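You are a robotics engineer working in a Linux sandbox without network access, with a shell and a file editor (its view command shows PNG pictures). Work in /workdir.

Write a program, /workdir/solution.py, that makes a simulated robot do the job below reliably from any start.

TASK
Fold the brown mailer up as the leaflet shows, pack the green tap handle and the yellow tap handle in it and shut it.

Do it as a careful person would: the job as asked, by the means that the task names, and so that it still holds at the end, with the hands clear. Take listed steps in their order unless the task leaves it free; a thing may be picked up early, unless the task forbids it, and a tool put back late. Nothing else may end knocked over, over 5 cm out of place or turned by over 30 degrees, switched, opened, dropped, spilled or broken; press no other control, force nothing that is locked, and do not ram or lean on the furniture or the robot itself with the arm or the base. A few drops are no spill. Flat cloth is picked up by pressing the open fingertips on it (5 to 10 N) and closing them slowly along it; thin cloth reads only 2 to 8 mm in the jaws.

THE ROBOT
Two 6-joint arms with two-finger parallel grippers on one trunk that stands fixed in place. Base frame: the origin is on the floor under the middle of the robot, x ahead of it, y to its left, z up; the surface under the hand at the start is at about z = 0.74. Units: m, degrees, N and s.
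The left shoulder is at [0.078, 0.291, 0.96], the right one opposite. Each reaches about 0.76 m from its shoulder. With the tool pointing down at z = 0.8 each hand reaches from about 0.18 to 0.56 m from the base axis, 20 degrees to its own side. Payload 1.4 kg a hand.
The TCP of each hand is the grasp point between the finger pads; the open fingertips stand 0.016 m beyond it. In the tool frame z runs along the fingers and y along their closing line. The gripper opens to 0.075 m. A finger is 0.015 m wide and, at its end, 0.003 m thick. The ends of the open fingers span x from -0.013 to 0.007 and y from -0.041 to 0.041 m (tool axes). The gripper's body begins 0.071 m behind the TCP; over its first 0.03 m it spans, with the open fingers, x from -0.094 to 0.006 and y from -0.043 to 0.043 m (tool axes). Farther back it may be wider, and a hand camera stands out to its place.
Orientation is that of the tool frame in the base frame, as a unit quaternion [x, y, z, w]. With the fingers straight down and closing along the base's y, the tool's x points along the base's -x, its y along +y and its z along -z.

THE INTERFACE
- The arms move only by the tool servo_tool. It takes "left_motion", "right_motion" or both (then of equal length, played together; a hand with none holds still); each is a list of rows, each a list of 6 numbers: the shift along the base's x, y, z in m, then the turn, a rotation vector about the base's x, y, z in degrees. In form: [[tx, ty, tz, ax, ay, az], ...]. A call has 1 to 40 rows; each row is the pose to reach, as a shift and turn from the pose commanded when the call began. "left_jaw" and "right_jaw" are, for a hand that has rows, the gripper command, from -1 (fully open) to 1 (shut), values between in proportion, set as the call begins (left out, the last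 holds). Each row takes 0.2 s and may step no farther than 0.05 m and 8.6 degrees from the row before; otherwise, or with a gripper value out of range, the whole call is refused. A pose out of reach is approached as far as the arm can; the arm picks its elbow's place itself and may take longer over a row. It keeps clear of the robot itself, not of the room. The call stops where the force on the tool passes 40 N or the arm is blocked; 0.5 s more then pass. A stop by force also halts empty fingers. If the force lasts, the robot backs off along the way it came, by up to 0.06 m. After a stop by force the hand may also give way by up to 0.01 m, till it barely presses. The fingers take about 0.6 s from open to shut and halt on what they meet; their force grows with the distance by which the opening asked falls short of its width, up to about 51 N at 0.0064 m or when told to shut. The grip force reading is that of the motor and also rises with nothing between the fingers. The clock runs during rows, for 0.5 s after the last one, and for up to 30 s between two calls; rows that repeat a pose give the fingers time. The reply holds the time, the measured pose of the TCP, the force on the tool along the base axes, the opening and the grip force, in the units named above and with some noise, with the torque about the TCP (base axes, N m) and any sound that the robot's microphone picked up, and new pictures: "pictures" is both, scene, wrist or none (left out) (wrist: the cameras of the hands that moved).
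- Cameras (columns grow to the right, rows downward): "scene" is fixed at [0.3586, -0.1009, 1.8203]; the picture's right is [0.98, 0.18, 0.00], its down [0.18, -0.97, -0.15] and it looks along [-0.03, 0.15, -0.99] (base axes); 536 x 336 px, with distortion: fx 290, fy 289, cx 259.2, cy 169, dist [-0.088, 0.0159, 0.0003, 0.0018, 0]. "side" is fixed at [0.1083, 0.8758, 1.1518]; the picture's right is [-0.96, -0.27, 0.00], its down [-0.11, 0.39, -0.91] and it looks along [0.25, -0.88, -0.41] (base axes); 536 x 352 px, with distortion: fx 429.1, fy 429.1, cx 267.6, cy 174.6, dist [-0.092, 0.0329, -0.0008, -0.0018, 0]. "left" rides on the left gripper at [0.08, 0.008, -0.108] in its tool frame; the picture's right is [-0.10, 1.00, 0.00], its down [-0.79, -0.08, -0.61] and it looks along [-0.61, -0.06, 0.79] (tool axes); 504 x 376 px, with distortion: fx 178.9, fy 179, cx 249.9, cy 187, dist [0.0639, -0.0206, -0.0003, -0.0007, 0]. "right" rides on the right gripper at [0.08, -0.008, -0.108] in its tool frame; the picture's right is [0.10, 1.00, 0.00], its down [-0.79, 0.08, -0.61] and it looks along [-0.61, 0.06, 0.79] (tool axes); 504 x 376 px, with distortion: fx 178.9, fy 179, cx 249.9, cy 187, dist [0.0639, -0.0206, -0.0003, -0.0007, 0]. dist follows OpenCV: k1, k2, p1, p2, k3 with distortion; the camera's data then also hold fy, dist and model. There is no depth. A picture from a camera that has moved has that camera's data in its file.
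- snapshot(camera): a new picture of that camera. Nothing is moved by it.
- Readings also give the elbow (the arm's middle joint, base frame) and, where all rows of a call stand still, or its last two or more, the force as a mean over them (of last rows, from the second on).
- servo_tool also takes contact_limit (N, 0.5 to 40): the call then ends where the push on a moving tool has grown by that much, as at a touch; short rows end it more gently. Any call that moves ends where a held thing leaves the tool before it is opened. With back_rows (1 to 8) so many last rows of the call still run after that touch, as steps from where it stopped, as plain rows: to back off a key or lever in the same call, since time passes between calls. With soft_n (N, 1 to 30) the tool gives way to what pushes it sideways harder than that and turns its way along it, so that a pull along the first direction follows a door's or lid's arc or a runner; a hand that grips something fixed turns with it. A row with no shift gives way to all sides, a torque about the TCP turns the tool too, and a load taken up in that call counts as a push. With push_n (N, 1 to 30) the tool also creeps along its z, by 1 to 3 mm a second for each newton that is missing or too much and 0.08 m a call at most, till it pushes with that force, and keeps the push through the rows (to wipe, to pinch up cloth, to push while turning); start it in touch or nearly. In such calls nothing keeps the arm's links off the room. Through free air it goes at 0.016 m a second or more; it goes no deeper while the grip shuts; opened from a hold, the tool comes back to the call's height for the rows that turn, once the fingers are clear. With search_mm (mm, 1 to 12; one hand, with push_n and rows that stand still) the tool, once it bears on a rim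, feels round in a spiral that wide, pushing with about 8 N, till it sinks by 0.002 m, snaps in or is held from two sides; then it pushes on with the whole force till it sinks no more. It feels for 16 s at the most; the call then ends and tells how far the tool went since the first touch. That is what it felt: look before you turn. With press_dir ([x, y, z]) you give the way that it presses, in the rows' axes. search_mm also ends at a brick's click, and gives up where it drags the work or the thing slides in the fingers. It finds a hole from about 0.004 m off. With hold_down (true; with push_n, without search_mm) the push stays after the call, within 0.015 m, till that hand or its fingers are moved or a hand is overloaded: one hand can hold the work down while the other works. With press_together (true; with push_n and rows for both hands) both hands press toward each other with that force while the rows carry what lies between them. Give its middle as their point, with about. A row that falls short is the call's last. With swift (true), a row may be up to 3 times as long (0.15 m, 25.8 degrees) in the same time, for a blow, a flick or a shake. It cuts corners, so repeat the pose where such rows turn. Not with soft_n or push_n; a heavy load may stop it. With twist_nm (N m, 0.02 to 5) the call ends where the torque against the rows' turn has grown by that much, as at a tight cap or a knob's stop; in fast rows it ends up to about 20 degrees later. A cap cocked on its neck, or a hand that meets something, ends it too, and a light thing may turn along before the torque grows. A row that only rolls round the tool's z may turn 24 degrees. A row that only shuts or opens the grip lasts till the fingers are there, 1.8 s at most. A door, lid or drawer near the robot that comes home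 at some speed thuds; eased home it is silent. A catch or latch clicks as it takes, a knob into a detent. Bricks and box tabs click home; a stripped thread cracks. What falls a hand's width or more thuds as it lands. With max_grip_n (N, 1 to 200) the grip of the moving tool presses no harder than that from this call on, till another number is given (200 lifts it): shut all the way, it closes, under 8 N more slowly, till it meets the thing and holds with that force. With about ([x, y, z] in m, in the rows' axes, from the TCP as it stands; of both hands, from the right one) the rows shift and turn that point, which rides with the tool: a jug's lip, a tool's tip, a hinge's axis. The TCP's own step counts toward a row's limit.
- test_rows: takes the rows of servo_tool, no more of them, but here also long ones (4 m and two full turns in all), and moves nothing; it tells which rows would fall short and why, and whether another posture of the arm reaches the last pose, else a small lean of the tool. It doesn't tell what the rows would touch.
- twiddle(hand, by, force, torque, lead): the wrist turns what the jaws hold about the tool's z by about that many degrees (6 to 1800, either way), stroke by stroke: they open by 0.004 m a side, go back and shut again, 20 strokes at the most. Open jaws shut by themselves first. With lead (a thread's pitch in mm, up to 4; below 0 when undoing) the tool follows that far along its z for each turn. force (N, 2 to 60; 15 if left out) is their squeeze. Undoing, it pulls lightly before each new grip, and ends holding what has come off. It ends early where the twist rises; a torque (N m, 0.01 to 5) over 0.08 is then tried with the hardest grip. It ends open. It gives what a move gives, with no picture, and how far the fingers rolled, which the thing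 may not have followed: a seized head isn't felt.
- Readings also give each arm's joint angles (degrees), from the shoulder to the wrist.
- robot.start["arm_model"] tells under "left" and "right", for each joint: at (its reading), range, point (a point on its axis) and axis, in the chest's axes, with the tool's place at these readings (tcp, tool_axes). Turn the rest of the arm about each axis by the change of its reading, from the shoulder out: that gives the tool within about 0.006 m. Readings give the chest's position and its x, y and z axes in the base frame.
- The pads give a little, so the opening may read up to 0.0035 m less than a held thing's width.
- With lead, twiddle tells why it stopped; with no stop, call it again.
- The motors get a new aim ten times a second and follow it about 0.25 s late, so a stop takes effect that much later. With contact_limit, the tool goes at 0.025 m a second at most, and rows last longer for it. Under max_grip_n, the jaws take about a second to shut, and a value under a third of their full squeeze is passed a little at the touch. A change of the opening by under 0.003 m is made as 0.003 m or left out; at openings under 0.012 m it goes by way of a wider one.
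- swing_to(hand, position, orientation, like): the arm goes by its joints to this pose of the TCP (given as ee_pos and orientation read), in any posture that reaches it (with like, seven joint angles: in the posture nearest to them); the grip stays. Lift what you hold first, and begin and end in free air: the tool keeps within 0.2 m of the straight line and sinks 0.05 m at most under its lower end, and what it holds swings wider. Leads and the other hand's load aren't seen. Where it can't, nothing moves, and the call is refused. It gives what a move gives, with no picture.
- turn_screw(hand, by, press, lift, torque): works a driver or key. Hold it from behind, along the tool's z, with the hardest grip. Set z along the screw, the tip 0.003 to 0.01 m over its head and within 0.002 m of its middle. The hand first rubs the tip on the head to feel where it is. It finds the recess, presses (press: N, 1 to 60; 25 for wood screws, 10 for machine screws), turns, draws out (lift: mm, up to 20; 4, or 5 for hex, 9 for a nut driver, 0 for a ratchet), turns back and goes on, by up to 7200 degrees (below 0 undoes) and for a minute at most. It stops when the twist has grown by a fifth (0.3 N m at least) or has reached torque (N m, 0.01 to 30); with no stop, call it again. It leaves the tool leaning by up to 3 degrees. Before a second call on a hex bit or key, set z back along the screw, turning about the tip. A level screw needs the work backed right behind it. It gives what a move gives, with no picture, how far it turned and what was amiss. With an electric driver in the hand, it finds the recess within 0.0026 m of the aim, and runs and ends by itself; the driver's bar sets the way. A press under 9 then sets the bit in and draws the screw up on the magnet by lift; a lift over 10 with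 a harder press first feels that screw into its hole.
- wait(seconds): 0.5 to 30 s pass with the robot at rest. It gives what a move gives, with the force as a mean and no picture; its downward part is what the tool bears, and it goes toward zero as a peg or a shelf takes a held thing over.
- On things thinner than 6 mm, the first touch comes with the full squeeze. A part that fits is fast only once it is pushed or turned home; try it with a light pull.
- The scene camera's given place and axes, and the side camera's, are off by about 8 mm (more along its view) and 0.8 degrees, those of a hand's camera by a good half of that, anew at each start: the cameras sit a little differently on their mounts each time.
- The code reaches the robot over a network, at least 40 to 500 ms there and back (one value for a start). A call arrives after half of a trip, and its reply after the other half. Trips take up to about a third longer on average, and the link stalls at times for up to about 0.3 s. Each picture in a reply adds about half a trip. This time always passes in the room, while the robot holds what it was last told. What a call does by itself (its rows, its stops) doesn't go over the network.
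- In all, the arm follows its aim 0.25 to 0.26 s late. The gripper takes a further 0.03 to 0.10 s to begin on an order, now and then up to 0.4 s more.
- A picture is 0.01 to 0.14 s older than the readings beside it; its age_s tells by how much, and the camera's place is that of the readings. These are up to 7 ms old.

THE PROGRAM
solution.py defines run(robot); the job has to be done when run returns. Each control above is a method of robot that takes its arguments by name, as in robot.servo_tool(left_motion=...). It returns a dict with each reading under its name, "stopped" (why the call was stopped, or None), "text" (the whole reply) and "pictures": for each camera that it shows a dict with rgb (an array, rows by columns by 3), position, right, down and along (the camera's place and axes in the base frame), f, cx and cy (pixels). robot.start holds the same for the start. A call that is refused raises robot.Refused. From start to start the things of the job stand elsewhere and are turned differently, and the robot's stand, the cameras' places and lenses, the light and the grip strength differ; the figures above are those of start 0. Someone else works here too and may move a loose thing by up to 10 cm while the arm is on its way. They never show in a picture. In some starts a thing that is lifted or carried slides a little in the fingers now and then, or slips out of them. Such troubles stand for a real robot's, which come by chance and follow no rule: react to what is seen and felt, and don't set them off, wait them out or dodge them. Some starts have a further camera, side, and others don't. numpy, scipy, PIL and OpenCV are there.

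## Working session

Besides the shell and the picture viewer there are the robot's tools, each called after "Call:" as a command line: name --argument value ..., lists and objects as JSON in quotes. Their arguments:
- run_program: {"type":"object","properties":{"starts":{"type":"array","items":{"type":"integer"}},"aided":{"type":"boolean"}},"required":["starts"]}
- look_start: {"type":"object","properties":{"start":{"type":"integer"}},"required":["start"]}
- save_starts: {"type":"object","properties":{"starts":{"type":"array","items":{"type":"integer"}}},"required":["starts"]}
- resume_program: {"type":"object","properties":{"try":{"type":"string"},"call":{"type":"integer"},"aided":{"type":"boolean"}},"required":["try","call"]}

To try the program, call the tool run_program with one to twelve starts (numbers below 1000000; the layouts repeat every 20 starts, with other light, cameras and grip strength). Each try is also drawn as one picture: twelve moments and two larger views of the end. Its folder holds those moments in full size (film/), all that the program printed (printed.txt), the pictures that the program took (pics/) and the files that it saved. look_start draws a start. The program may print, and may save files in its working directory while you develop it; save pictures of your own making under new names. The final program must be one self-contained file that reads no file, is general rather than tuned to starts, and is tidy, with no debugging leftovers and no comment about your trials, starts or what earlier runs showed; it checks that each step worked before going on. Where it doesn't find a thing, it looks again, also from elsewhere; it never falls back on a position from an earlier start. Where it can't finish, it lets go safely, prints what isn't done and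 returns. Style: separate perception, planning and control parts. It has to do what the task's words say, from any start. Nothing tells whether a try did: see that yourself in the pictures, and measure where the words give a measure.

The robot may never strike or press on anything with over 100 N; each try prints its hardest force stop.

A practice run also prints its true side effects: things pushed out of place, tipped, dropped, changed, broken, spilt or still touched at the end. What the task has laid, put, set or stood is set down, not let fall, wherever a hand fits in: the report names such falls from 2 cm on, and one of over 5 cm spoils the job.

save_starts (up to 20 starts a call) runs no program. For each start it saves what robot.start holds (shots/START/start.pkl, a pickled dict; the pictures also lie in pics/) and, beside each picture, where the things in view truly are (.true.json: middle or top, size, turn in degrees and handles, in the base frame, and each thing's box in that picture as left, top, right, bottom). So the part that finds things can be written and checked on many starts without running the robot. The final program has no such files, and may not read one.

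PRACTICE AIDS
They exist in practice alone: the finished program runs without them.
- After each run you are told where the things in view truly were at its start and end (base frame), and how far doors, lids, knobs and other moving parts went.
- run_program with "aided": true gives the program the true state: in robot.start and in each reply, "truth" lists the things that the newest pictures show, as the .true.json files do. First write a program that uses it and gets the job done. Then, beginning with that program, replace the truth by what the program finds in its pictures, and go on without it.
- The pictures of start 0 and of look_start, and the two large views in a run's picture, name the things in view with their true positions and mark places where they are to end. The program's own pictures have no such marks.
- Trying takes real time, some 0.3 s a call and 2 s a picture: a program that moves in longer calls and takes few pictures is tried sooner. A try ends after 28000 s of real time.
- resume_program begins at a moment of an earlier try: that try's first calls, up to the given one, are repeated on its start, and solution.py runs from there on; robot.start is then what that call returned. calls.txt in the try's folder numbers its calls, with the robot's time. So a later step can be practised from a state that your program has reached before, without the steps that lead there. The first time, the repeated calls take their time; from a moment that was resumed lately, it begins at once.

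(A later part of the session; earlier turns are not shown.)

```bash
             for k in between(keys[:2:-1] + [(65, *keys[3][1:])], 8)])


def on_ears(z, force=0.0):
    """The heels of the fingers lie on the top edges of the far side's two ears."""
    return Step(placed(leaning(44, 0, -90), (0, -EAR_Y, z), along=-17) @ pose(None, (0, 0, 14)), -force * UP)


WALL_GRIP = placed(leaning(50, 0, 90), (FRONT_X, 50, 46))


def lid_panels(lid, tuck=0.0):
    return panel_poses({**BOX, "lid": lid, "tuck": tuck})


def on_tuck(lid, tuck, lag=0.0, x=246, clear=-CARD / 2, opening=0.0):
    """The hand at the tuck flap's side edge: it pinches it or, when open, has the rear finger behind it."""
    t = lid_panels(lid, tuck)["tuck"]
    matrix = rotation([0, -lag, 0]) @ t[:3, :3] @ axes((-cos(62), -sin(62), 0), (-sin(62), cos(62), 0))
    return placed(matrix, carry(t, (x, 62, -clear)), opening / 2 * np.sign(matrix[0, 1]))


def tuck_moves(lid):
    """To behind the tuck flap, up with the lid, and round with the flap and back."""
    hooks = [(lid, 8 - lid, 14)] + [key for key in ((-30, 36, 0), (-10, 12, 0), (0, 4, 0)) if key[0] > lid]
    return ([on_tuck(angle, 0, lag, 240, clear, 50) for angle, lag, clear in hooks], on_tuck(-5, 0, 4),
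            [on_tuck(*key) for key in ((-12, 20), (-20, 45), (-28, 70), (-34, 95), (-38, 112), (-25, 88), (-10, 70),
                                       (10, 52), (28, 38), (15, 44), (2, 50))])


WING_OPENING = 54.0
WING_AXES = axes((-cos(54), -sin(54), 0), (sin(54), -cos(54), 0))


def behind_wing(lid, wing, force=0.0, clear=0.0):
    """The rear finger of the open hand pushes on a wing of the upright lid."""
    t, normal = lid_panels(lid)["lid"], np.array([0, -sin(wing), cos(wing)])
    point = np.array([154, WING_Y + 40 * cos(wing), CARD / 2 + 40 * sin(wing) + 2.2 * force * cos(wing)])
    return Step(t @ placed(WING_AXES, point - normal * (4 + clear) - UP * (WING_OPENING / 2 + 1.2)),
                t[:3, :3] @ normal * force)


def round_wing(lid, depth):
    """The fingers stand on both sides of the lid and the folded wing."""
    return lid_panels(lid)["lid"] @ placed(WING_AXES, (154, WING_Y - 32, depth))


def backstop(force=0.0, clear=0.0):
    return pushing("back", BOX, (BACK_X + 42, 28), (46, 20, 25), force, clear)


SHUT_OPENING = 46.0
TUCK_MOMENT = 170.0
# Keys for leading the tuck flap in: the lid's angle, the flap's, the hand's lean and the moment on the lid.
SHUT_KEYS = [(14, 112, -8, 90), (24, 122, -10, 90), (35, 122, -15, 90), (45, 122, -22, 90), (54, 120, -30, 90),
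             (60, 116, -35, 90), (66, 110, -40, 90)]


def steering(lid, tuck, lean, lid_moment=0.0, share=1.0, clear=0.0):
    """The front fingertip is on the tuck flap, with the force that holds both creases at these angles."""
    panels, matrix = lid_panels(lid, tuck), leaning(18, lean, 90)
    point = carry(panels["tuck"], (TUCK_X + 34, -12, -clear - 1))
    levers = [point - carry(panels[name], (x, -12, CARD / 2)) for name, x in (("tuck", TUCK_X), ("lid", LID_X))]
    forward, upward = share * np.linalg.solve([(-z, x) for x, _, z in levers], [TUCK_MOMENT, lid_moment])
    return Step(placed(matrix, point, (SHUT_OPENING / 2 + 1.2) * np.sign(-matrix[0, 1])), (forward, 0, upward))


def on_lid(lid, lean, force):
    """The rear fingertip presses the lid down."""
    matrix, point = leaning(18, lean, 90), carry(lid_panels(lid)["lid"], (LID_X + 72, -12, -1))
    return Step(placed(matrix, point, (SHUT_OPENING / 2 + 1.2) * np.sign(matrix[0, 1])), -force * UP)


def handle_grasps():
    """Poses of the tool in a handle's frame, the upright ones first."""
    return [placed(rotation([roll, pitch, 0]) @ rotation([0, 0, flip]) @ DOWN, (12, 0, 5))
            for tilt, rolls in ((0, [0]), (12, [0]), (24, [0]), (24, [8, -8]), (36, [0, 8, -8]), (48, [0, 8, -8]))
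            for roll in rolls for pitch in {tilt, -tilt} for flip in (0, 180)
            if pitch * cos(flip) < 25]


E
cat > src/55_bench.py <<'E'
class Bench:
    """The hands at the table: what is known of the things on it, and moves in the mailer's frame."""

    def __init__(self, rig):
        self.rig = rig
        self.place = self.leaflet = None
        self.folds = {name: 0.0 for name in PANELS if name != "floor"}
        self.handles = {}
        self.scene = None

    def world(self, hand, step):
        step, frame = as_step(step), self.place @ MIRROR[hand]
        return Step(frame @ step.pose @ MIRROR[hand], frame[:3, :3] @ step.push)

    def local(self, hand, measured=False):
        """Where a hand is meant to be, or is, in the frame of its moves."""
        arm = self.rig.arms[hand]
        return MIRROR[hand] @ inverse(self.place) @ (arm.pose if measured else arm.target) @ MIRROR[hand]

    def go(self, hand, path, opening=None, **options):
        self.rig.move({hand: [self.world(hand, step) for step in path]},
                      jaws=None if opening is None else {hand: opening}, **options)

    def follow(self, hand, path, **options):
        self.rig.follow(hand, [self.world(hand, step) for step in path], **options)

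    def withdraw(self, hand, *shifts, back=0.0, speed=15.0):
        """Stops pushing, draws the tool back along its fingers and then shifts it."""
        tool = self.local(hand)
        self.go(hand, [tool, drawn_back(tool, back)] + [shifted(drawn_back(tool, back), s) for s in shifts], speed=speed)

    def obstacles(self):
        return np.vstack([carry(self.place, mailer_points(self.folds)), carry(self.leaflet, LEAFLET_POINTS)]
                         + [carry(place, HANDLE_POINTS) for place in self.handles.values()])

    def router(self, hand, opening=0.0):
        arm = self.rig.arms[hand]
        return Router(arm.chain, SIDE[hand], max(arm.opening, opening), self.obstacles(),
                      np.vstack(self.rig.arms[OTHER[hand]].parts))

    def travel(self, hand, tool, opening=None):
        """Takes a hand through free air to a pose in the base frame."""
        arm = self.rig.arms[hand]
        path = self.router(hand, opening or 0.0).plan(arm.goal + arm.offsets, tool)
        self.rig.move({hand: path}, speed=40, spin=8, jaws=None if opening is None else {hand: opening}, free=True)

    def approach(self, hand, step, opening=None):
        self.travel(hand, self.world(hand, step).pose, opening)

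    def step_aside(self, *hands):
        for hand in hands:
            self.travel(hand, aside(hand), JAW_SPAN)

    def look(self, camera):
        """A picture, with the arms and the leaflet left out of account."""
        view = self.rig.look(camera)
        if self.leaflet is not None:
            view.hide([carry(self.leaflet, LEAFLET_POINTS)], 6)
        return view

    def survey(self, looker=None, expected=None):
        """Measures the mailer's place and folds anew. A free hand may go to where it sees it well."""
        self.folds.update(expected or {})
        if looker:
            self.approach(looker, LOOKOUT, JAW_SPAN)
        self.measure([self.look(camera) for camera in ("scene", *HANDS)], list(expected or {}))

    def hold(self, hand, spot):
        """Presses the mailer on the table with a hand's fingertips."""
        lean, point, force, opening = HOLDS[spot]
        point = np.array([*point, CARD])
        self.approach(hand, touching(lean, point, clear=70), opening)
        self.go(hand, [touching(lean, point, clear=9)], free=True)
        self.rig.settle(hand)
        self.go(hand, [touching(lean, point), touching(lean, point, force=force)], speed=3)

    def let_go(self, hand):
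        self.withdraw(hand, (0, 0, 70))

    def pinch(self, hand, what, thinnest=1.0, thickest=4.5):
        self.rig.grip(hand, 0)
        if not thinnest < self.rig.arms[hand].opening < thickest:
            raise Trouble(f"the {hand} fingers did not get hold of {what}")

    def require(self, fold, low, high=180.0):
        if not low < self.folds[fold] < high:
            raise Trouble(f"the crease of the {fold} stands at {self.folds[fold]:.0f} degrees")


E
cat > src/58_job.py <<'E'
class Job(Bench):
    """The steps of the job."""

    def find_things(self):
        self.rig.move({hand: [aside(hand)] for hand in HANDS}, jaws=dict.fromkeys(HANDS, JAW_SPAN), free=True)
        view = self.rig.look("scene")
        self.place, fit = find_blank(view, (400, 0, 0), (260, 300, 180))
        view.hide([carry(self.place, points) for points in PANEL_POINTS.values()], 2)
        self.leaflet, fit = find_leaflet(view)
        for colour in HANDLES:
            place, fit = find_handle(view, colour)
            if fit > 0.25:
                self.handles[colour] = place

    def calibrate(self):
        """Measures the errors of the arms and the cameras by looking at the flat blank."""
        middle = planar(np.clip(self.place[0, 3], 320, 400), np.clip(self.place[1, 3], -60, 60), 0)
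        views = {hand: [] for hand in HANDS}
        for hand in HANDS:
            for look in CALIBRATION_LOOKS:
                try:
                    self.travel(hand, middle @ MIRROR[hand] @ look @ MIRROR[hand])
                except Unreachable:
                    continue
                views[hand].append(self.rig.look(hand))
            self.step_aside(hand)
        scene = self.rig.look("scene")
        self.place = calibrate_arms(self.rig.arms, views, self.place)
        self.rig.scene = calibrate_fixed(scene, self.place)
        correction = inverse(find_blank(scene, place_of(self.place), (64, 64, 12))[0])
        self.leaflet = self.place @ correction @ self.leaflet
        self.handles = {colour: self.place @ correction @ place for colour, place in self.handles.items()}

    # ---- the handles ----

    def reachable(self, hand, tools, margin=8.0):
        arm = self.rig.arms[hand]
        postures = [arm.chain.posture(tool, arm.q) for tool in tools]
        return all(q is not None and arm.chain.margin(q) > margin for q in postures)

    def pick(self, colour, goals):
        """Takes hold of a handle so that it can be laid at one of some goals. Gives the grasp and that goal."""
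        hand = HANDLES[colour]
        self.locate(colour)
        grasp, goal = self.choose_grasp(colour, goals)
        self.travel(hand, shifted(self.handles[colour] @ grasp, 75 * UP), JAW_SPAN)
        self.locate(colour)
        tool = self.handles[colour] @ grasp
        self.rig.move({hand: [shifted(tool, 28 * UP)]}, free=True)
        self.rig.settle(hand)
        self.rig.move({hand: [tool]}, speed=8)
        self.pinch(hand, f"the {colour} handle", HANDLE_WIDTH - 7, HANDLE_WIDTH + 5)
        del self.handles[colour]
        return grasp, goal

    def choose_grasp(self, colour, goals):
        for grasp in handle_grasps():
            for goal in goals:
                if self.reachable(HANDLES[colour], [shifted(place @ grasp, z * UP)
                                                    for place in (self.handles[colour], goal) for z in (0, 80)]):
                    return grasp, goal
        raise Trouble(f"the {colour} handle is out of reach")

    def park_handles(self):
        """Lays the handles beside the room that the folding needs."""
        for colour, hand in HANDLES.items():
            berths = [planar(400, 415 * SIDE[hand], yaw) for yaw in (0, 180)]
            grasp, berth = self.pick(colour, berths)
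            arm = self.rig.arms[hand]
            self.rig.move({hand: [shifted(arm.target, 14 * UP)]}, speed=8)
            self.rig.move({hand: self.level_path(hand, shifted(berth @ grasp, 14 * UP))}, speed=20)
            self.rig.move({hand: [berth @ grasp]}, speed=5)
            self.rig.grip(hand, JAW_SPAN)
            self.rig.move({hand: [shifted(berth @ grasp, 75 * UP)]}, speed=15)
            self.handles[colour] = berth
            self.locate(colour)
            self.step_aside(hand)

    def level_path(self, hand, end):
        """Poses from where a hand is to another at the same height, turning the way that its wrist can."""
        arm = self.rig.arms[hand]
        start = arm.target
        turn = rotation_vector(end[:3, :3] @ start[:3, :3].T)[2]
        for way in (turn, turn - 360 * np.sign(turn)):
            path = [pose(rotation([0, 0, way * share]) @ start[:3, :3], start[:3, 3] + share * (end - start)[:3, 3])
                    for share in np.linspace(0, 1, 25)[1:]]
            try:
                arm.trace([Step(tool) for tool in path])
                return path
            except Unreachable:
                continue
        raise Unreachable(f"the {hand} arm cannot carry a handle where it has to go")

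    def pack_handles(self):
        for colour, x, tilt in (("green", 22, 9), ("yellow", -16, -7)):
            hand = HANDLES[colour]
            arm = self.rig.arms[hand]
            self.survey(hand)
            beside = [self.place @ planar(x - 20, 225 * SIDE[hand], yaw, 0) for yaw in (90, -90)]
            grasp, goal = self.pick(colour, beside)
            self.rig.move({hand: [shifted(arm.target, 14 * UP)]}, speed=8)
            self.rig.move({hand: self.level_path(hand, shifted(goal @ grasp, 14 * UP))}, speed=20)
            inside = self.place @ pose(rotation([0, -tilt, 0]), (x, 0, CARD)) @ pose((inverse(self.place) @ goal)[:3, :3])
            above = shifted(inside @ grasp, self.place[:3, :3] @ [-1.2 * tilt, 0, 78])
            self.rig.move({hand: [shifted(goal @ grasp, 82 * UP), above]}, speed=20)
            self.rig.settle(hand)
            self.rig.move({hand: [shifted(inside @ grasp, 2 * UP)]}, speed=8)
            self.rig.grip(hand, arm.opening + 7)
            self.rig.move({hand: [above]}, speed=10)
            self.handles[colour] = self.place @ planar(x, 0, yaw_of(inverse(self.place) @ goal), CARD)
            self.locate(colour)
            self.step_aside(hand)

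    # ---- moving the mailer ----

    def room_to_leaflet(self):
        """The least x of the leaflet's foot straight ahead of the robot."""
        foot = carry(self.leaflet, LEAFLET_POINTS[LEAFLET_POINTS[:, 2] == 0])
        return foot[np.argsort(np.abs(foot[:, 1]))[:20], 0].min()

    def slide(self, hand, x):
        """Slides the mailer to straight ahead of the robot, with its lid pointing away."""
        goal = planar(x, 0, 0)
        for _ in range(8):
            if np.linalg.norm((goal - self.place)[:2, 3]) < 8 and abs(yaw_of(self.place)) < 2:
                return
            first, last = slide_path(self.place, goal, hand)
            self.travel(hand, shifted(first.pose, 70 * UP), 60)
            self.rig.move({hand: [shifted(first.pose, 9 * UP)]}, free=True)
            self.rig.move({hand: [first.pose, Step(first.pose, first.push[2] * UP), first]}, speed=3)
            self.rig.follow(hand, [last], speed=8, most=2, rows=4)
            self.place = self.rig.arms[hand].pose @ inverse(first.pose) @ self.place
            self.place = planar(*place_of(self.place))
            tool = self.rig.arms[hand].target
            self.rig.move({hand: [Step(tool, last.push[2] * UP), tool, shifted(tool, 70 * UP)]}, speed=15)
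            self.survey(hand)
        raise Trouble("the mailer does not follow the fingertips")

    def square_blank(self):
        hand = "left" if self.place[1, 3] > 0 else "right"
        self.slide(hand, min(self.room_to_leaflet() - BLANK_END - 20, 400))
        self.step_aside(hand)

    # ---- folding ----

    def flick(self, hand, flap):
        """Bends a flat flap up by pushing on its edge with a fingertip, so that it stays a little raised."""
        def nail():
            return carry(self.local(hand, measured=True), (5, JAW_SPAN / 2, TIP_Z)) - [0, flap.edge, 0]

        self.approach(hand, flap.nail(20, 40), JAW_SPAN)
        self.go(hand, [flap.nail(8, 12)], free=True)
        self.rig.settle(hand)
        self.go(hand, [flap.nail(8, -2), flap.nail(8, -2, (0, 0, -2))], speed=3)
        bite, arc = flap.flick(nail()[2])
        self.go(hand, bite, speed=3)
        self.go(hand, arc, speed=3)
        _, beyond, z = nail()
        self.go(hand, [flap.nail(beyond + 3, z + 2), flap.nail(10, z + 8)], speed=8)

    def scoop(self, hand, flap, what):
        """Gets the lower finger under a raised flap and pinches it."""
        self.approach(hand, flap.shovel(20, 30), flap.opening)
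        self.go(hand, [flap.shovel(14, 12)], speed=15, free=True)
        self.rig.settle(hand)
        self.go(hand, [flap.shovel(12, flap.height)], speed=4, free=True)
        self.rig.settle(hand)
        self.go(hand, [flap.shovel(-flap.depth, flap.height), flap.grasp], speed=4)
        self.pinch(hand, what)

    def crease_walls(self):
        """Swings the blank up by a wing, first at the front wall's crease and then at the back wall's."""
        worker, holder = "right", "left"
        self.hold(holder, "lid")
        self.survey(worker)
        self.flick(worker, WING)
        self.survey(worker, {"right wing": 18})
        self.require("right wing", 8)
        self.scoop(worker, WING, "a wing")
        self.let_go(holder)
        self.survey(holder, {"right wing": 40})
        self.hold(holder, "front wall")
        grasp = self.local(worker)
        self.go(worker, swinging(grasp, FRONT_X, range(5, 71, 5), 1.5) + swinging(grasp, FRONT_X, range(65, 29, -5)),
                speed=12)
        self.let_go(holder)
        self.go(worker, swinging(grasp, FRONT_X, range(25, -1, -5)), speed=12)
        self.survey(holder, {"front": 28})
        self.require("front", 12)
        self.hold(holder, "floor's front")
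        self.survey()
        grasp = self.local(worker)
        self.go(worker, swinging(grasp, BACK_X, range(5, 71, 5), 2.2) + swinging(grasp, BACK_X, range(65, 31, -5)),
                speed=8)
        self.rig.grip(worker, 40)
        self.withdraw(worker, back=55)
        self.survey(worker, {"back": 24, "lid": 0, "right wing": 22})
        self.require("back", 12)

    def raise_back_wall(self):
        """Bends the back wall far over, so that it springs back to upright. The holder bends the lid away."""
        worker, holder = "right", "left"
        under, up, down, over, back = back_wall_moves(22)
        self.approach(worker, under[0], 0)
        self.go(worker, under, speed=15)
        self.go(worker, up, speed=12)
        self.go(worker, down, speed=8)
        self.follow(worker, over)
        (out, _, spin), point, _, _ = HOLDS["floor's front"]
        for lean in (2, -12):
            self.go(holder, [touching((out, lean, spin), np.array([*point, CARD]), force=16)], spin=3)
        self.go(worker, back, speed=6)
        self.withdraw(worker, (15, 10, 0), (25, 110, 10), speed=10)
        self.let_go(holder)
        self.survey(worker, {"back": 78, "lid": -40})
        self.require("back", 62)

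    def raise_front_wall(self):
        worker, holder = "right", "left"
        self.slide(holder, min(self.room_to_leaflet() - 170, 430))
        self.hold(holder, "floor's back")
        self.survey(worker)
        behind, over, back = front_wall_moves(self.folds["front"])
        self.approach(worker, shifted(behind.pose, (0, 30, 70)), 0)
        self.go(worker, [behind], free=True)
        self.follow(worker, over)
        self.go(worker, back, speed=8)
        self.withdraw(worker, (0, 10, 50))
        self.let_go(holder)
        self.survey(worker, {"front": 78})
        self.require("front", 62)

    def fold_ears(self):
        for worker in ("right", "left"):
            holder = OTHER[worker]
            self.approach(worker, LOOKOUT)
            self.hold(holder, "floor's side")
            self.survey(worker)
            for wall in ("front", "back"):
                fold, back = ear_moves(wall, self.folds[wall] + 5)
                self.approach(worker, shifted(fold[0].pose, (0, 30, 10)), 0)
                self.go(worker, fold[:1], speed=20, free=True)
                self.follow(worker, fold, speed=6, most=2, rows=3)
                self.go(worker, back, speed=8)
                self.withdraw(worker, (0, 60, 60))
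                self.survey(worker, {f"{worker} {wall} ear": 90, wall: self.folds[wall] - 3})
                self.require(f"{worker} {wall} ear", 60)
            if worker == "right":
                self.let_go(holder)

    def raise_side(self, hand):
        """Bends a side's outer wall up, so that it stays half raised."""
        top, outer = f"{hand} top", f"{hand} outer"
        self.flick(hand, SIDE_FLAP)
        self.survey(hand, {top: 22, f"{hand} inner": 6})
        self.scoop(hand, SIDE_FLAP, "a side wall")
        self.go(hand, SIDE_FLAP.raising(), speed=10)
        self.rig.grip(hand, 40)
        self.withdraw(hand, (0, 50, 0), back=45)
        self.survey(hand, {outer: 42, top: 25})
        self.require(outer, 25)

    def press_ears(self, hand):
        """Presses the far side's ears level, which draws the front and back walls upright."""
        self.approach(hand, on_ears(120), 64)
        self.go(hand, [on_ears(74)], free=True)
        self.rig.settle(hand)
        self.go(hand, [on_ears(61, 2), on_ears(60, 6)], speed=3)
        for opening, z, force in ((52, 59, 9), (40, 57, 12), (28, 54, 14), (18, 52, 15), (10, 50, 15)):
            self.go(hand, [on_ears(z, force)], opening, speed=3)

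    def roll_side(self, hand):
        """Pushes the outer wall up, rolls the inner wall over the ears and presses its tab home."""
        arm, clicks = self.rig.arms[hand], self.rig.clicks
        behind = SIDE_FLAP.behind(35, clear=6)
        self.approach(hand, shifted(behind.pose, (0, 50, 10)), 0)
        self.rig.settle(hand)
        self.go(hand, [behind] + [SIDE_FLAP.behind(angle, 2) for angle in range(44, 93, 8)], speed=8)
        for opening, step in SIDE_FLAP.rolling():
            self.go(hand, [step], opening, speed=6)
        for _ in range(4):
            self.go(hand, [SIDE_FLAP.astride(10, 28)], 0, speed=6, max_grip_n=200)
            self.rig.grip(hand, 0)
            if arm.opening < 10:
                tool = self.local(hand, measured=True)
                self.go(hand, [tool, Step(tool, -14 * UP)])
                self.rig.grip(hand, 0, max_grip_n=6)
                self.go(hand, [Step(tool, -14 * UP)])
                self.go(hand, [self.local(hand, measured=True)])
            if self.rig.clicks > clicks:
                break
            self.rig.grip(hand, arm.opening + 5)
        else:
            raise Trouble(f"the tab of the {hand} wall does not click home")
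        self.rig.grip(hand, 0, max_grip_n=200)
        self.folds.update({name: angle for name, angle in BOX.items() if not name.startswith(OTHER[hand])})

    def roll_first_side(self):
        worker, holder = "left", "right"
        self.raise_side(worker)
        self.let_go(holder)
        self.survey(holder)
        self.press_ears(holder)
        self.roll_side(worker)
        self.go(worker, [Step(self.local(worker), -10 * UP)])
        self.withdraw(holder, (0, 0, 60))

    def roll_second_side(self):
        self.survey("right")
        self.raise_side("right")
        self.roll_side("right")
        for hand in HANDS:
            self.go(hand, [self.local(hand)])
            self.rig.grip(hand, 30)
            self.withdraw(hand, (0, 0, 70))
        self.step_aside("right")

    # ---- shutting ----

    def hold_wall(self, hand):
        self.approach(hand, shifted(WALL_GRIP, (0, 15, 45)), 36)
        self.rig.settle(hand)
        self.go(hand, [WALL_GRIP], speed=10)
        self.pinch(hand, "the front wall")
        self.go(hand, [Step(WALL_GRIP, -10 * UP)])

    def leave_wall(self, hand):
        self.go(hand, [self.local(hand)])
        self.rig.grip(hand, 30)
        self.withdraw(hand, (0, 15, 50))

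    def fold_tuck(self):
        worker, holder = "left", "right"
        self.survey(holder)
        self.hold_wall(holder)
        self.survey(worker)
        hook, grasp, fold = tuck_moves(self.folds["lid"])
        self.approach(worker, shifted(hook[0], (-5, 55, 15)), 50)
        self.rig.settle(worker)
        self.go(worker, hook, speed=10)
        self.go(worker, [grasp], 0, speed=10)
        self.pinch(worker, "the tuck flap")
        self.go(worker, fold, speed=10)
        self.rig.grip(worker, 40)
        self.withdraw(worker, back=60)
        self.survey(worker, {"lid": -4, "tuck": 54})
        self.require("tuck", 35)

    def fold_wing(self, hand):
        """Pushes a wing round and squeezes it flat on the lid, so that it springs back to a right angle."""
        lid = self.folds["lid"]
        self.approach(hand, drawn_back(behind_wing(lid, 0, clear=14).pose, 50), WING_OPENING)
        self.rig.settle(hand)
        self.go(hand, [behind_wing(lid, 0, clear=14), behind_wing(lid, 0)], speed=10)
        for angle in (30, 60, 90, 120, 145):
            self.follow(hand, [behind_wing(lid, a, 3.2) for a in (angle - 20, angle - 10, angle)], most=3)
        for opening, depth in ((34, 8), (18, 4), (0, 3)):
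            self.go(hand, [round_wing(lid, depth)], opening, speed=6)
        self.pinch(hand, "a folded wing", 4.0, 9.0)
        self.go(hand, [behind_wing(lid, 140)], WING_OPENING, speed=8)
        self.go(hand, [behind_wing(lid, angle, clear=3) for angle in range(130, 69, -10)], speed=10)
        self.withdraw(hand, back=40)
        self.survey(hand, {f"{hand} wing": 100, "lid": lid - 2})
        self.require(f"{hand} wing", 80)

    def fold_wings(self):
        self.fold_wing("left")
        self.leave_wall("right")
        self.survey("right")
        self.hold_wall("left")
        self.survey()
        self.fold_wing("right")
        tool, pull = self.local("left"), np.array([362 - self.place[0, 3], 0, 1])
        self.go("left", [tool])
        self.follow("left", [shifted(tool, pull)], speed=8, most=3)
        self.place = self.place @ planar(pull[0], 0, 0, 0)
        self.leave_wall("left")

    def shut_lid(self):
        """One hand backs the box while the other leads the tuck flap in behind the front wall."""
        worker, holder = "right", "left"
        self.survey(worker)
        self.approach(holder, shifted(backstop(clear=16).pose, (0, 60, 10)), 0)
        self.go(holder, [backstop(clear=12)], speed=15)
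        self.rig.settle(holder)
        self.go(holder, [backstop()], speed=4)
        self.survey()
        lid, tuck = self.folds["lid"], self.folds["tuck"]
        self.approach(worker, steering(lid, tuck - 5, -18, share=0, clear=28), SHUT_OPENING)
        self.rig.settle(worker)
        self.go(worker, [steering(lid, tuck - 5, -14, share=0, clear=4), steering(lid, tuck, -14, share=0.3)], speed=5)
        for key in [(lid + 4, 70, -12, 80), (lid + 8, 90, -10, 90)] + SHUT_KEYS:
            step = steering(*key)
            self.go(holder, [backstop(max(step.push[0] - 1, 0))])
            self.follow(worker, [step], most=3)
        self.go(holder, [backstop()])
        for key in ((68, -25, 1), (78, -12, 4), (88, -8, 6), (91, -8, 12)):
            self.go(worker, [on_lid(*key)], speed=5)
        self.withdraw(worker, (0, 0, 80), speed=8)
        self.withdraw(holder, (15, 10, 0), (15, 70, 20))
        self.survey(worker, {"lid": 90, "tuck": 88, "left wing": 90, "right wing": 90})
        self.require("lid", 84)
        self.step_aside(*HANDS)


STEPS = [("find the things", Job.find_things), ("calibrate the arms", Job.calibrate),
         ("lay the handles aside", Job.park_handles), ("square the blank up", Job.square_blank),
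         ("crease the front and back walls", Job.crease_walls), ("raise the back wall", Job.raise_back_wall),
         ("raise the front wall", Job.raise_front_wall), ("fold the ears in", Job.fold_ears),
         ("roll the left wall in", Job.roll_first_side), ("roll the right wall in", Job.roll_second_side),
         ("pack the handles", Job.pack_handles), ("fold the tuck flap", Job.fold_tuck),
         ("fold the wings", Job.fold_wings), ("shut the lid", Job.shut_lid)]
E
grep -n "def press_ears" -A8 dev/lab.py | head -5; sed -n 1,5p dev/e23.py | cut -c1-50
```

```text
131:    def press_ears(L,h):
132-        def P(z,F=0): return Step(placed(leaning(44,0,-90),[0,EAR_Y,z],[-17,0,2]),(0,0,-F))
133-        L.go(h,[P(130),P(74)],jaws=64,free=True); L.rig.settle(h)
134-        L.go(h,[P(61,2),P(60,6)],speed=3)
135-        for w,z,F in ((52,59,9),(40,57,12),(28,54,14),(18,52,15),(10,50,15)):
def run(robot):
    L=Lab(robot,'/workdir/runs/041_start3/ears.pkl
    L.go(h,[L.local(h),shifted(L.local(h),[0,0,70]
    for w in ('front','back'): L.ear(h,w,74)
    L.lift_side(h); L.checkpoint('side'); L.unhold
```

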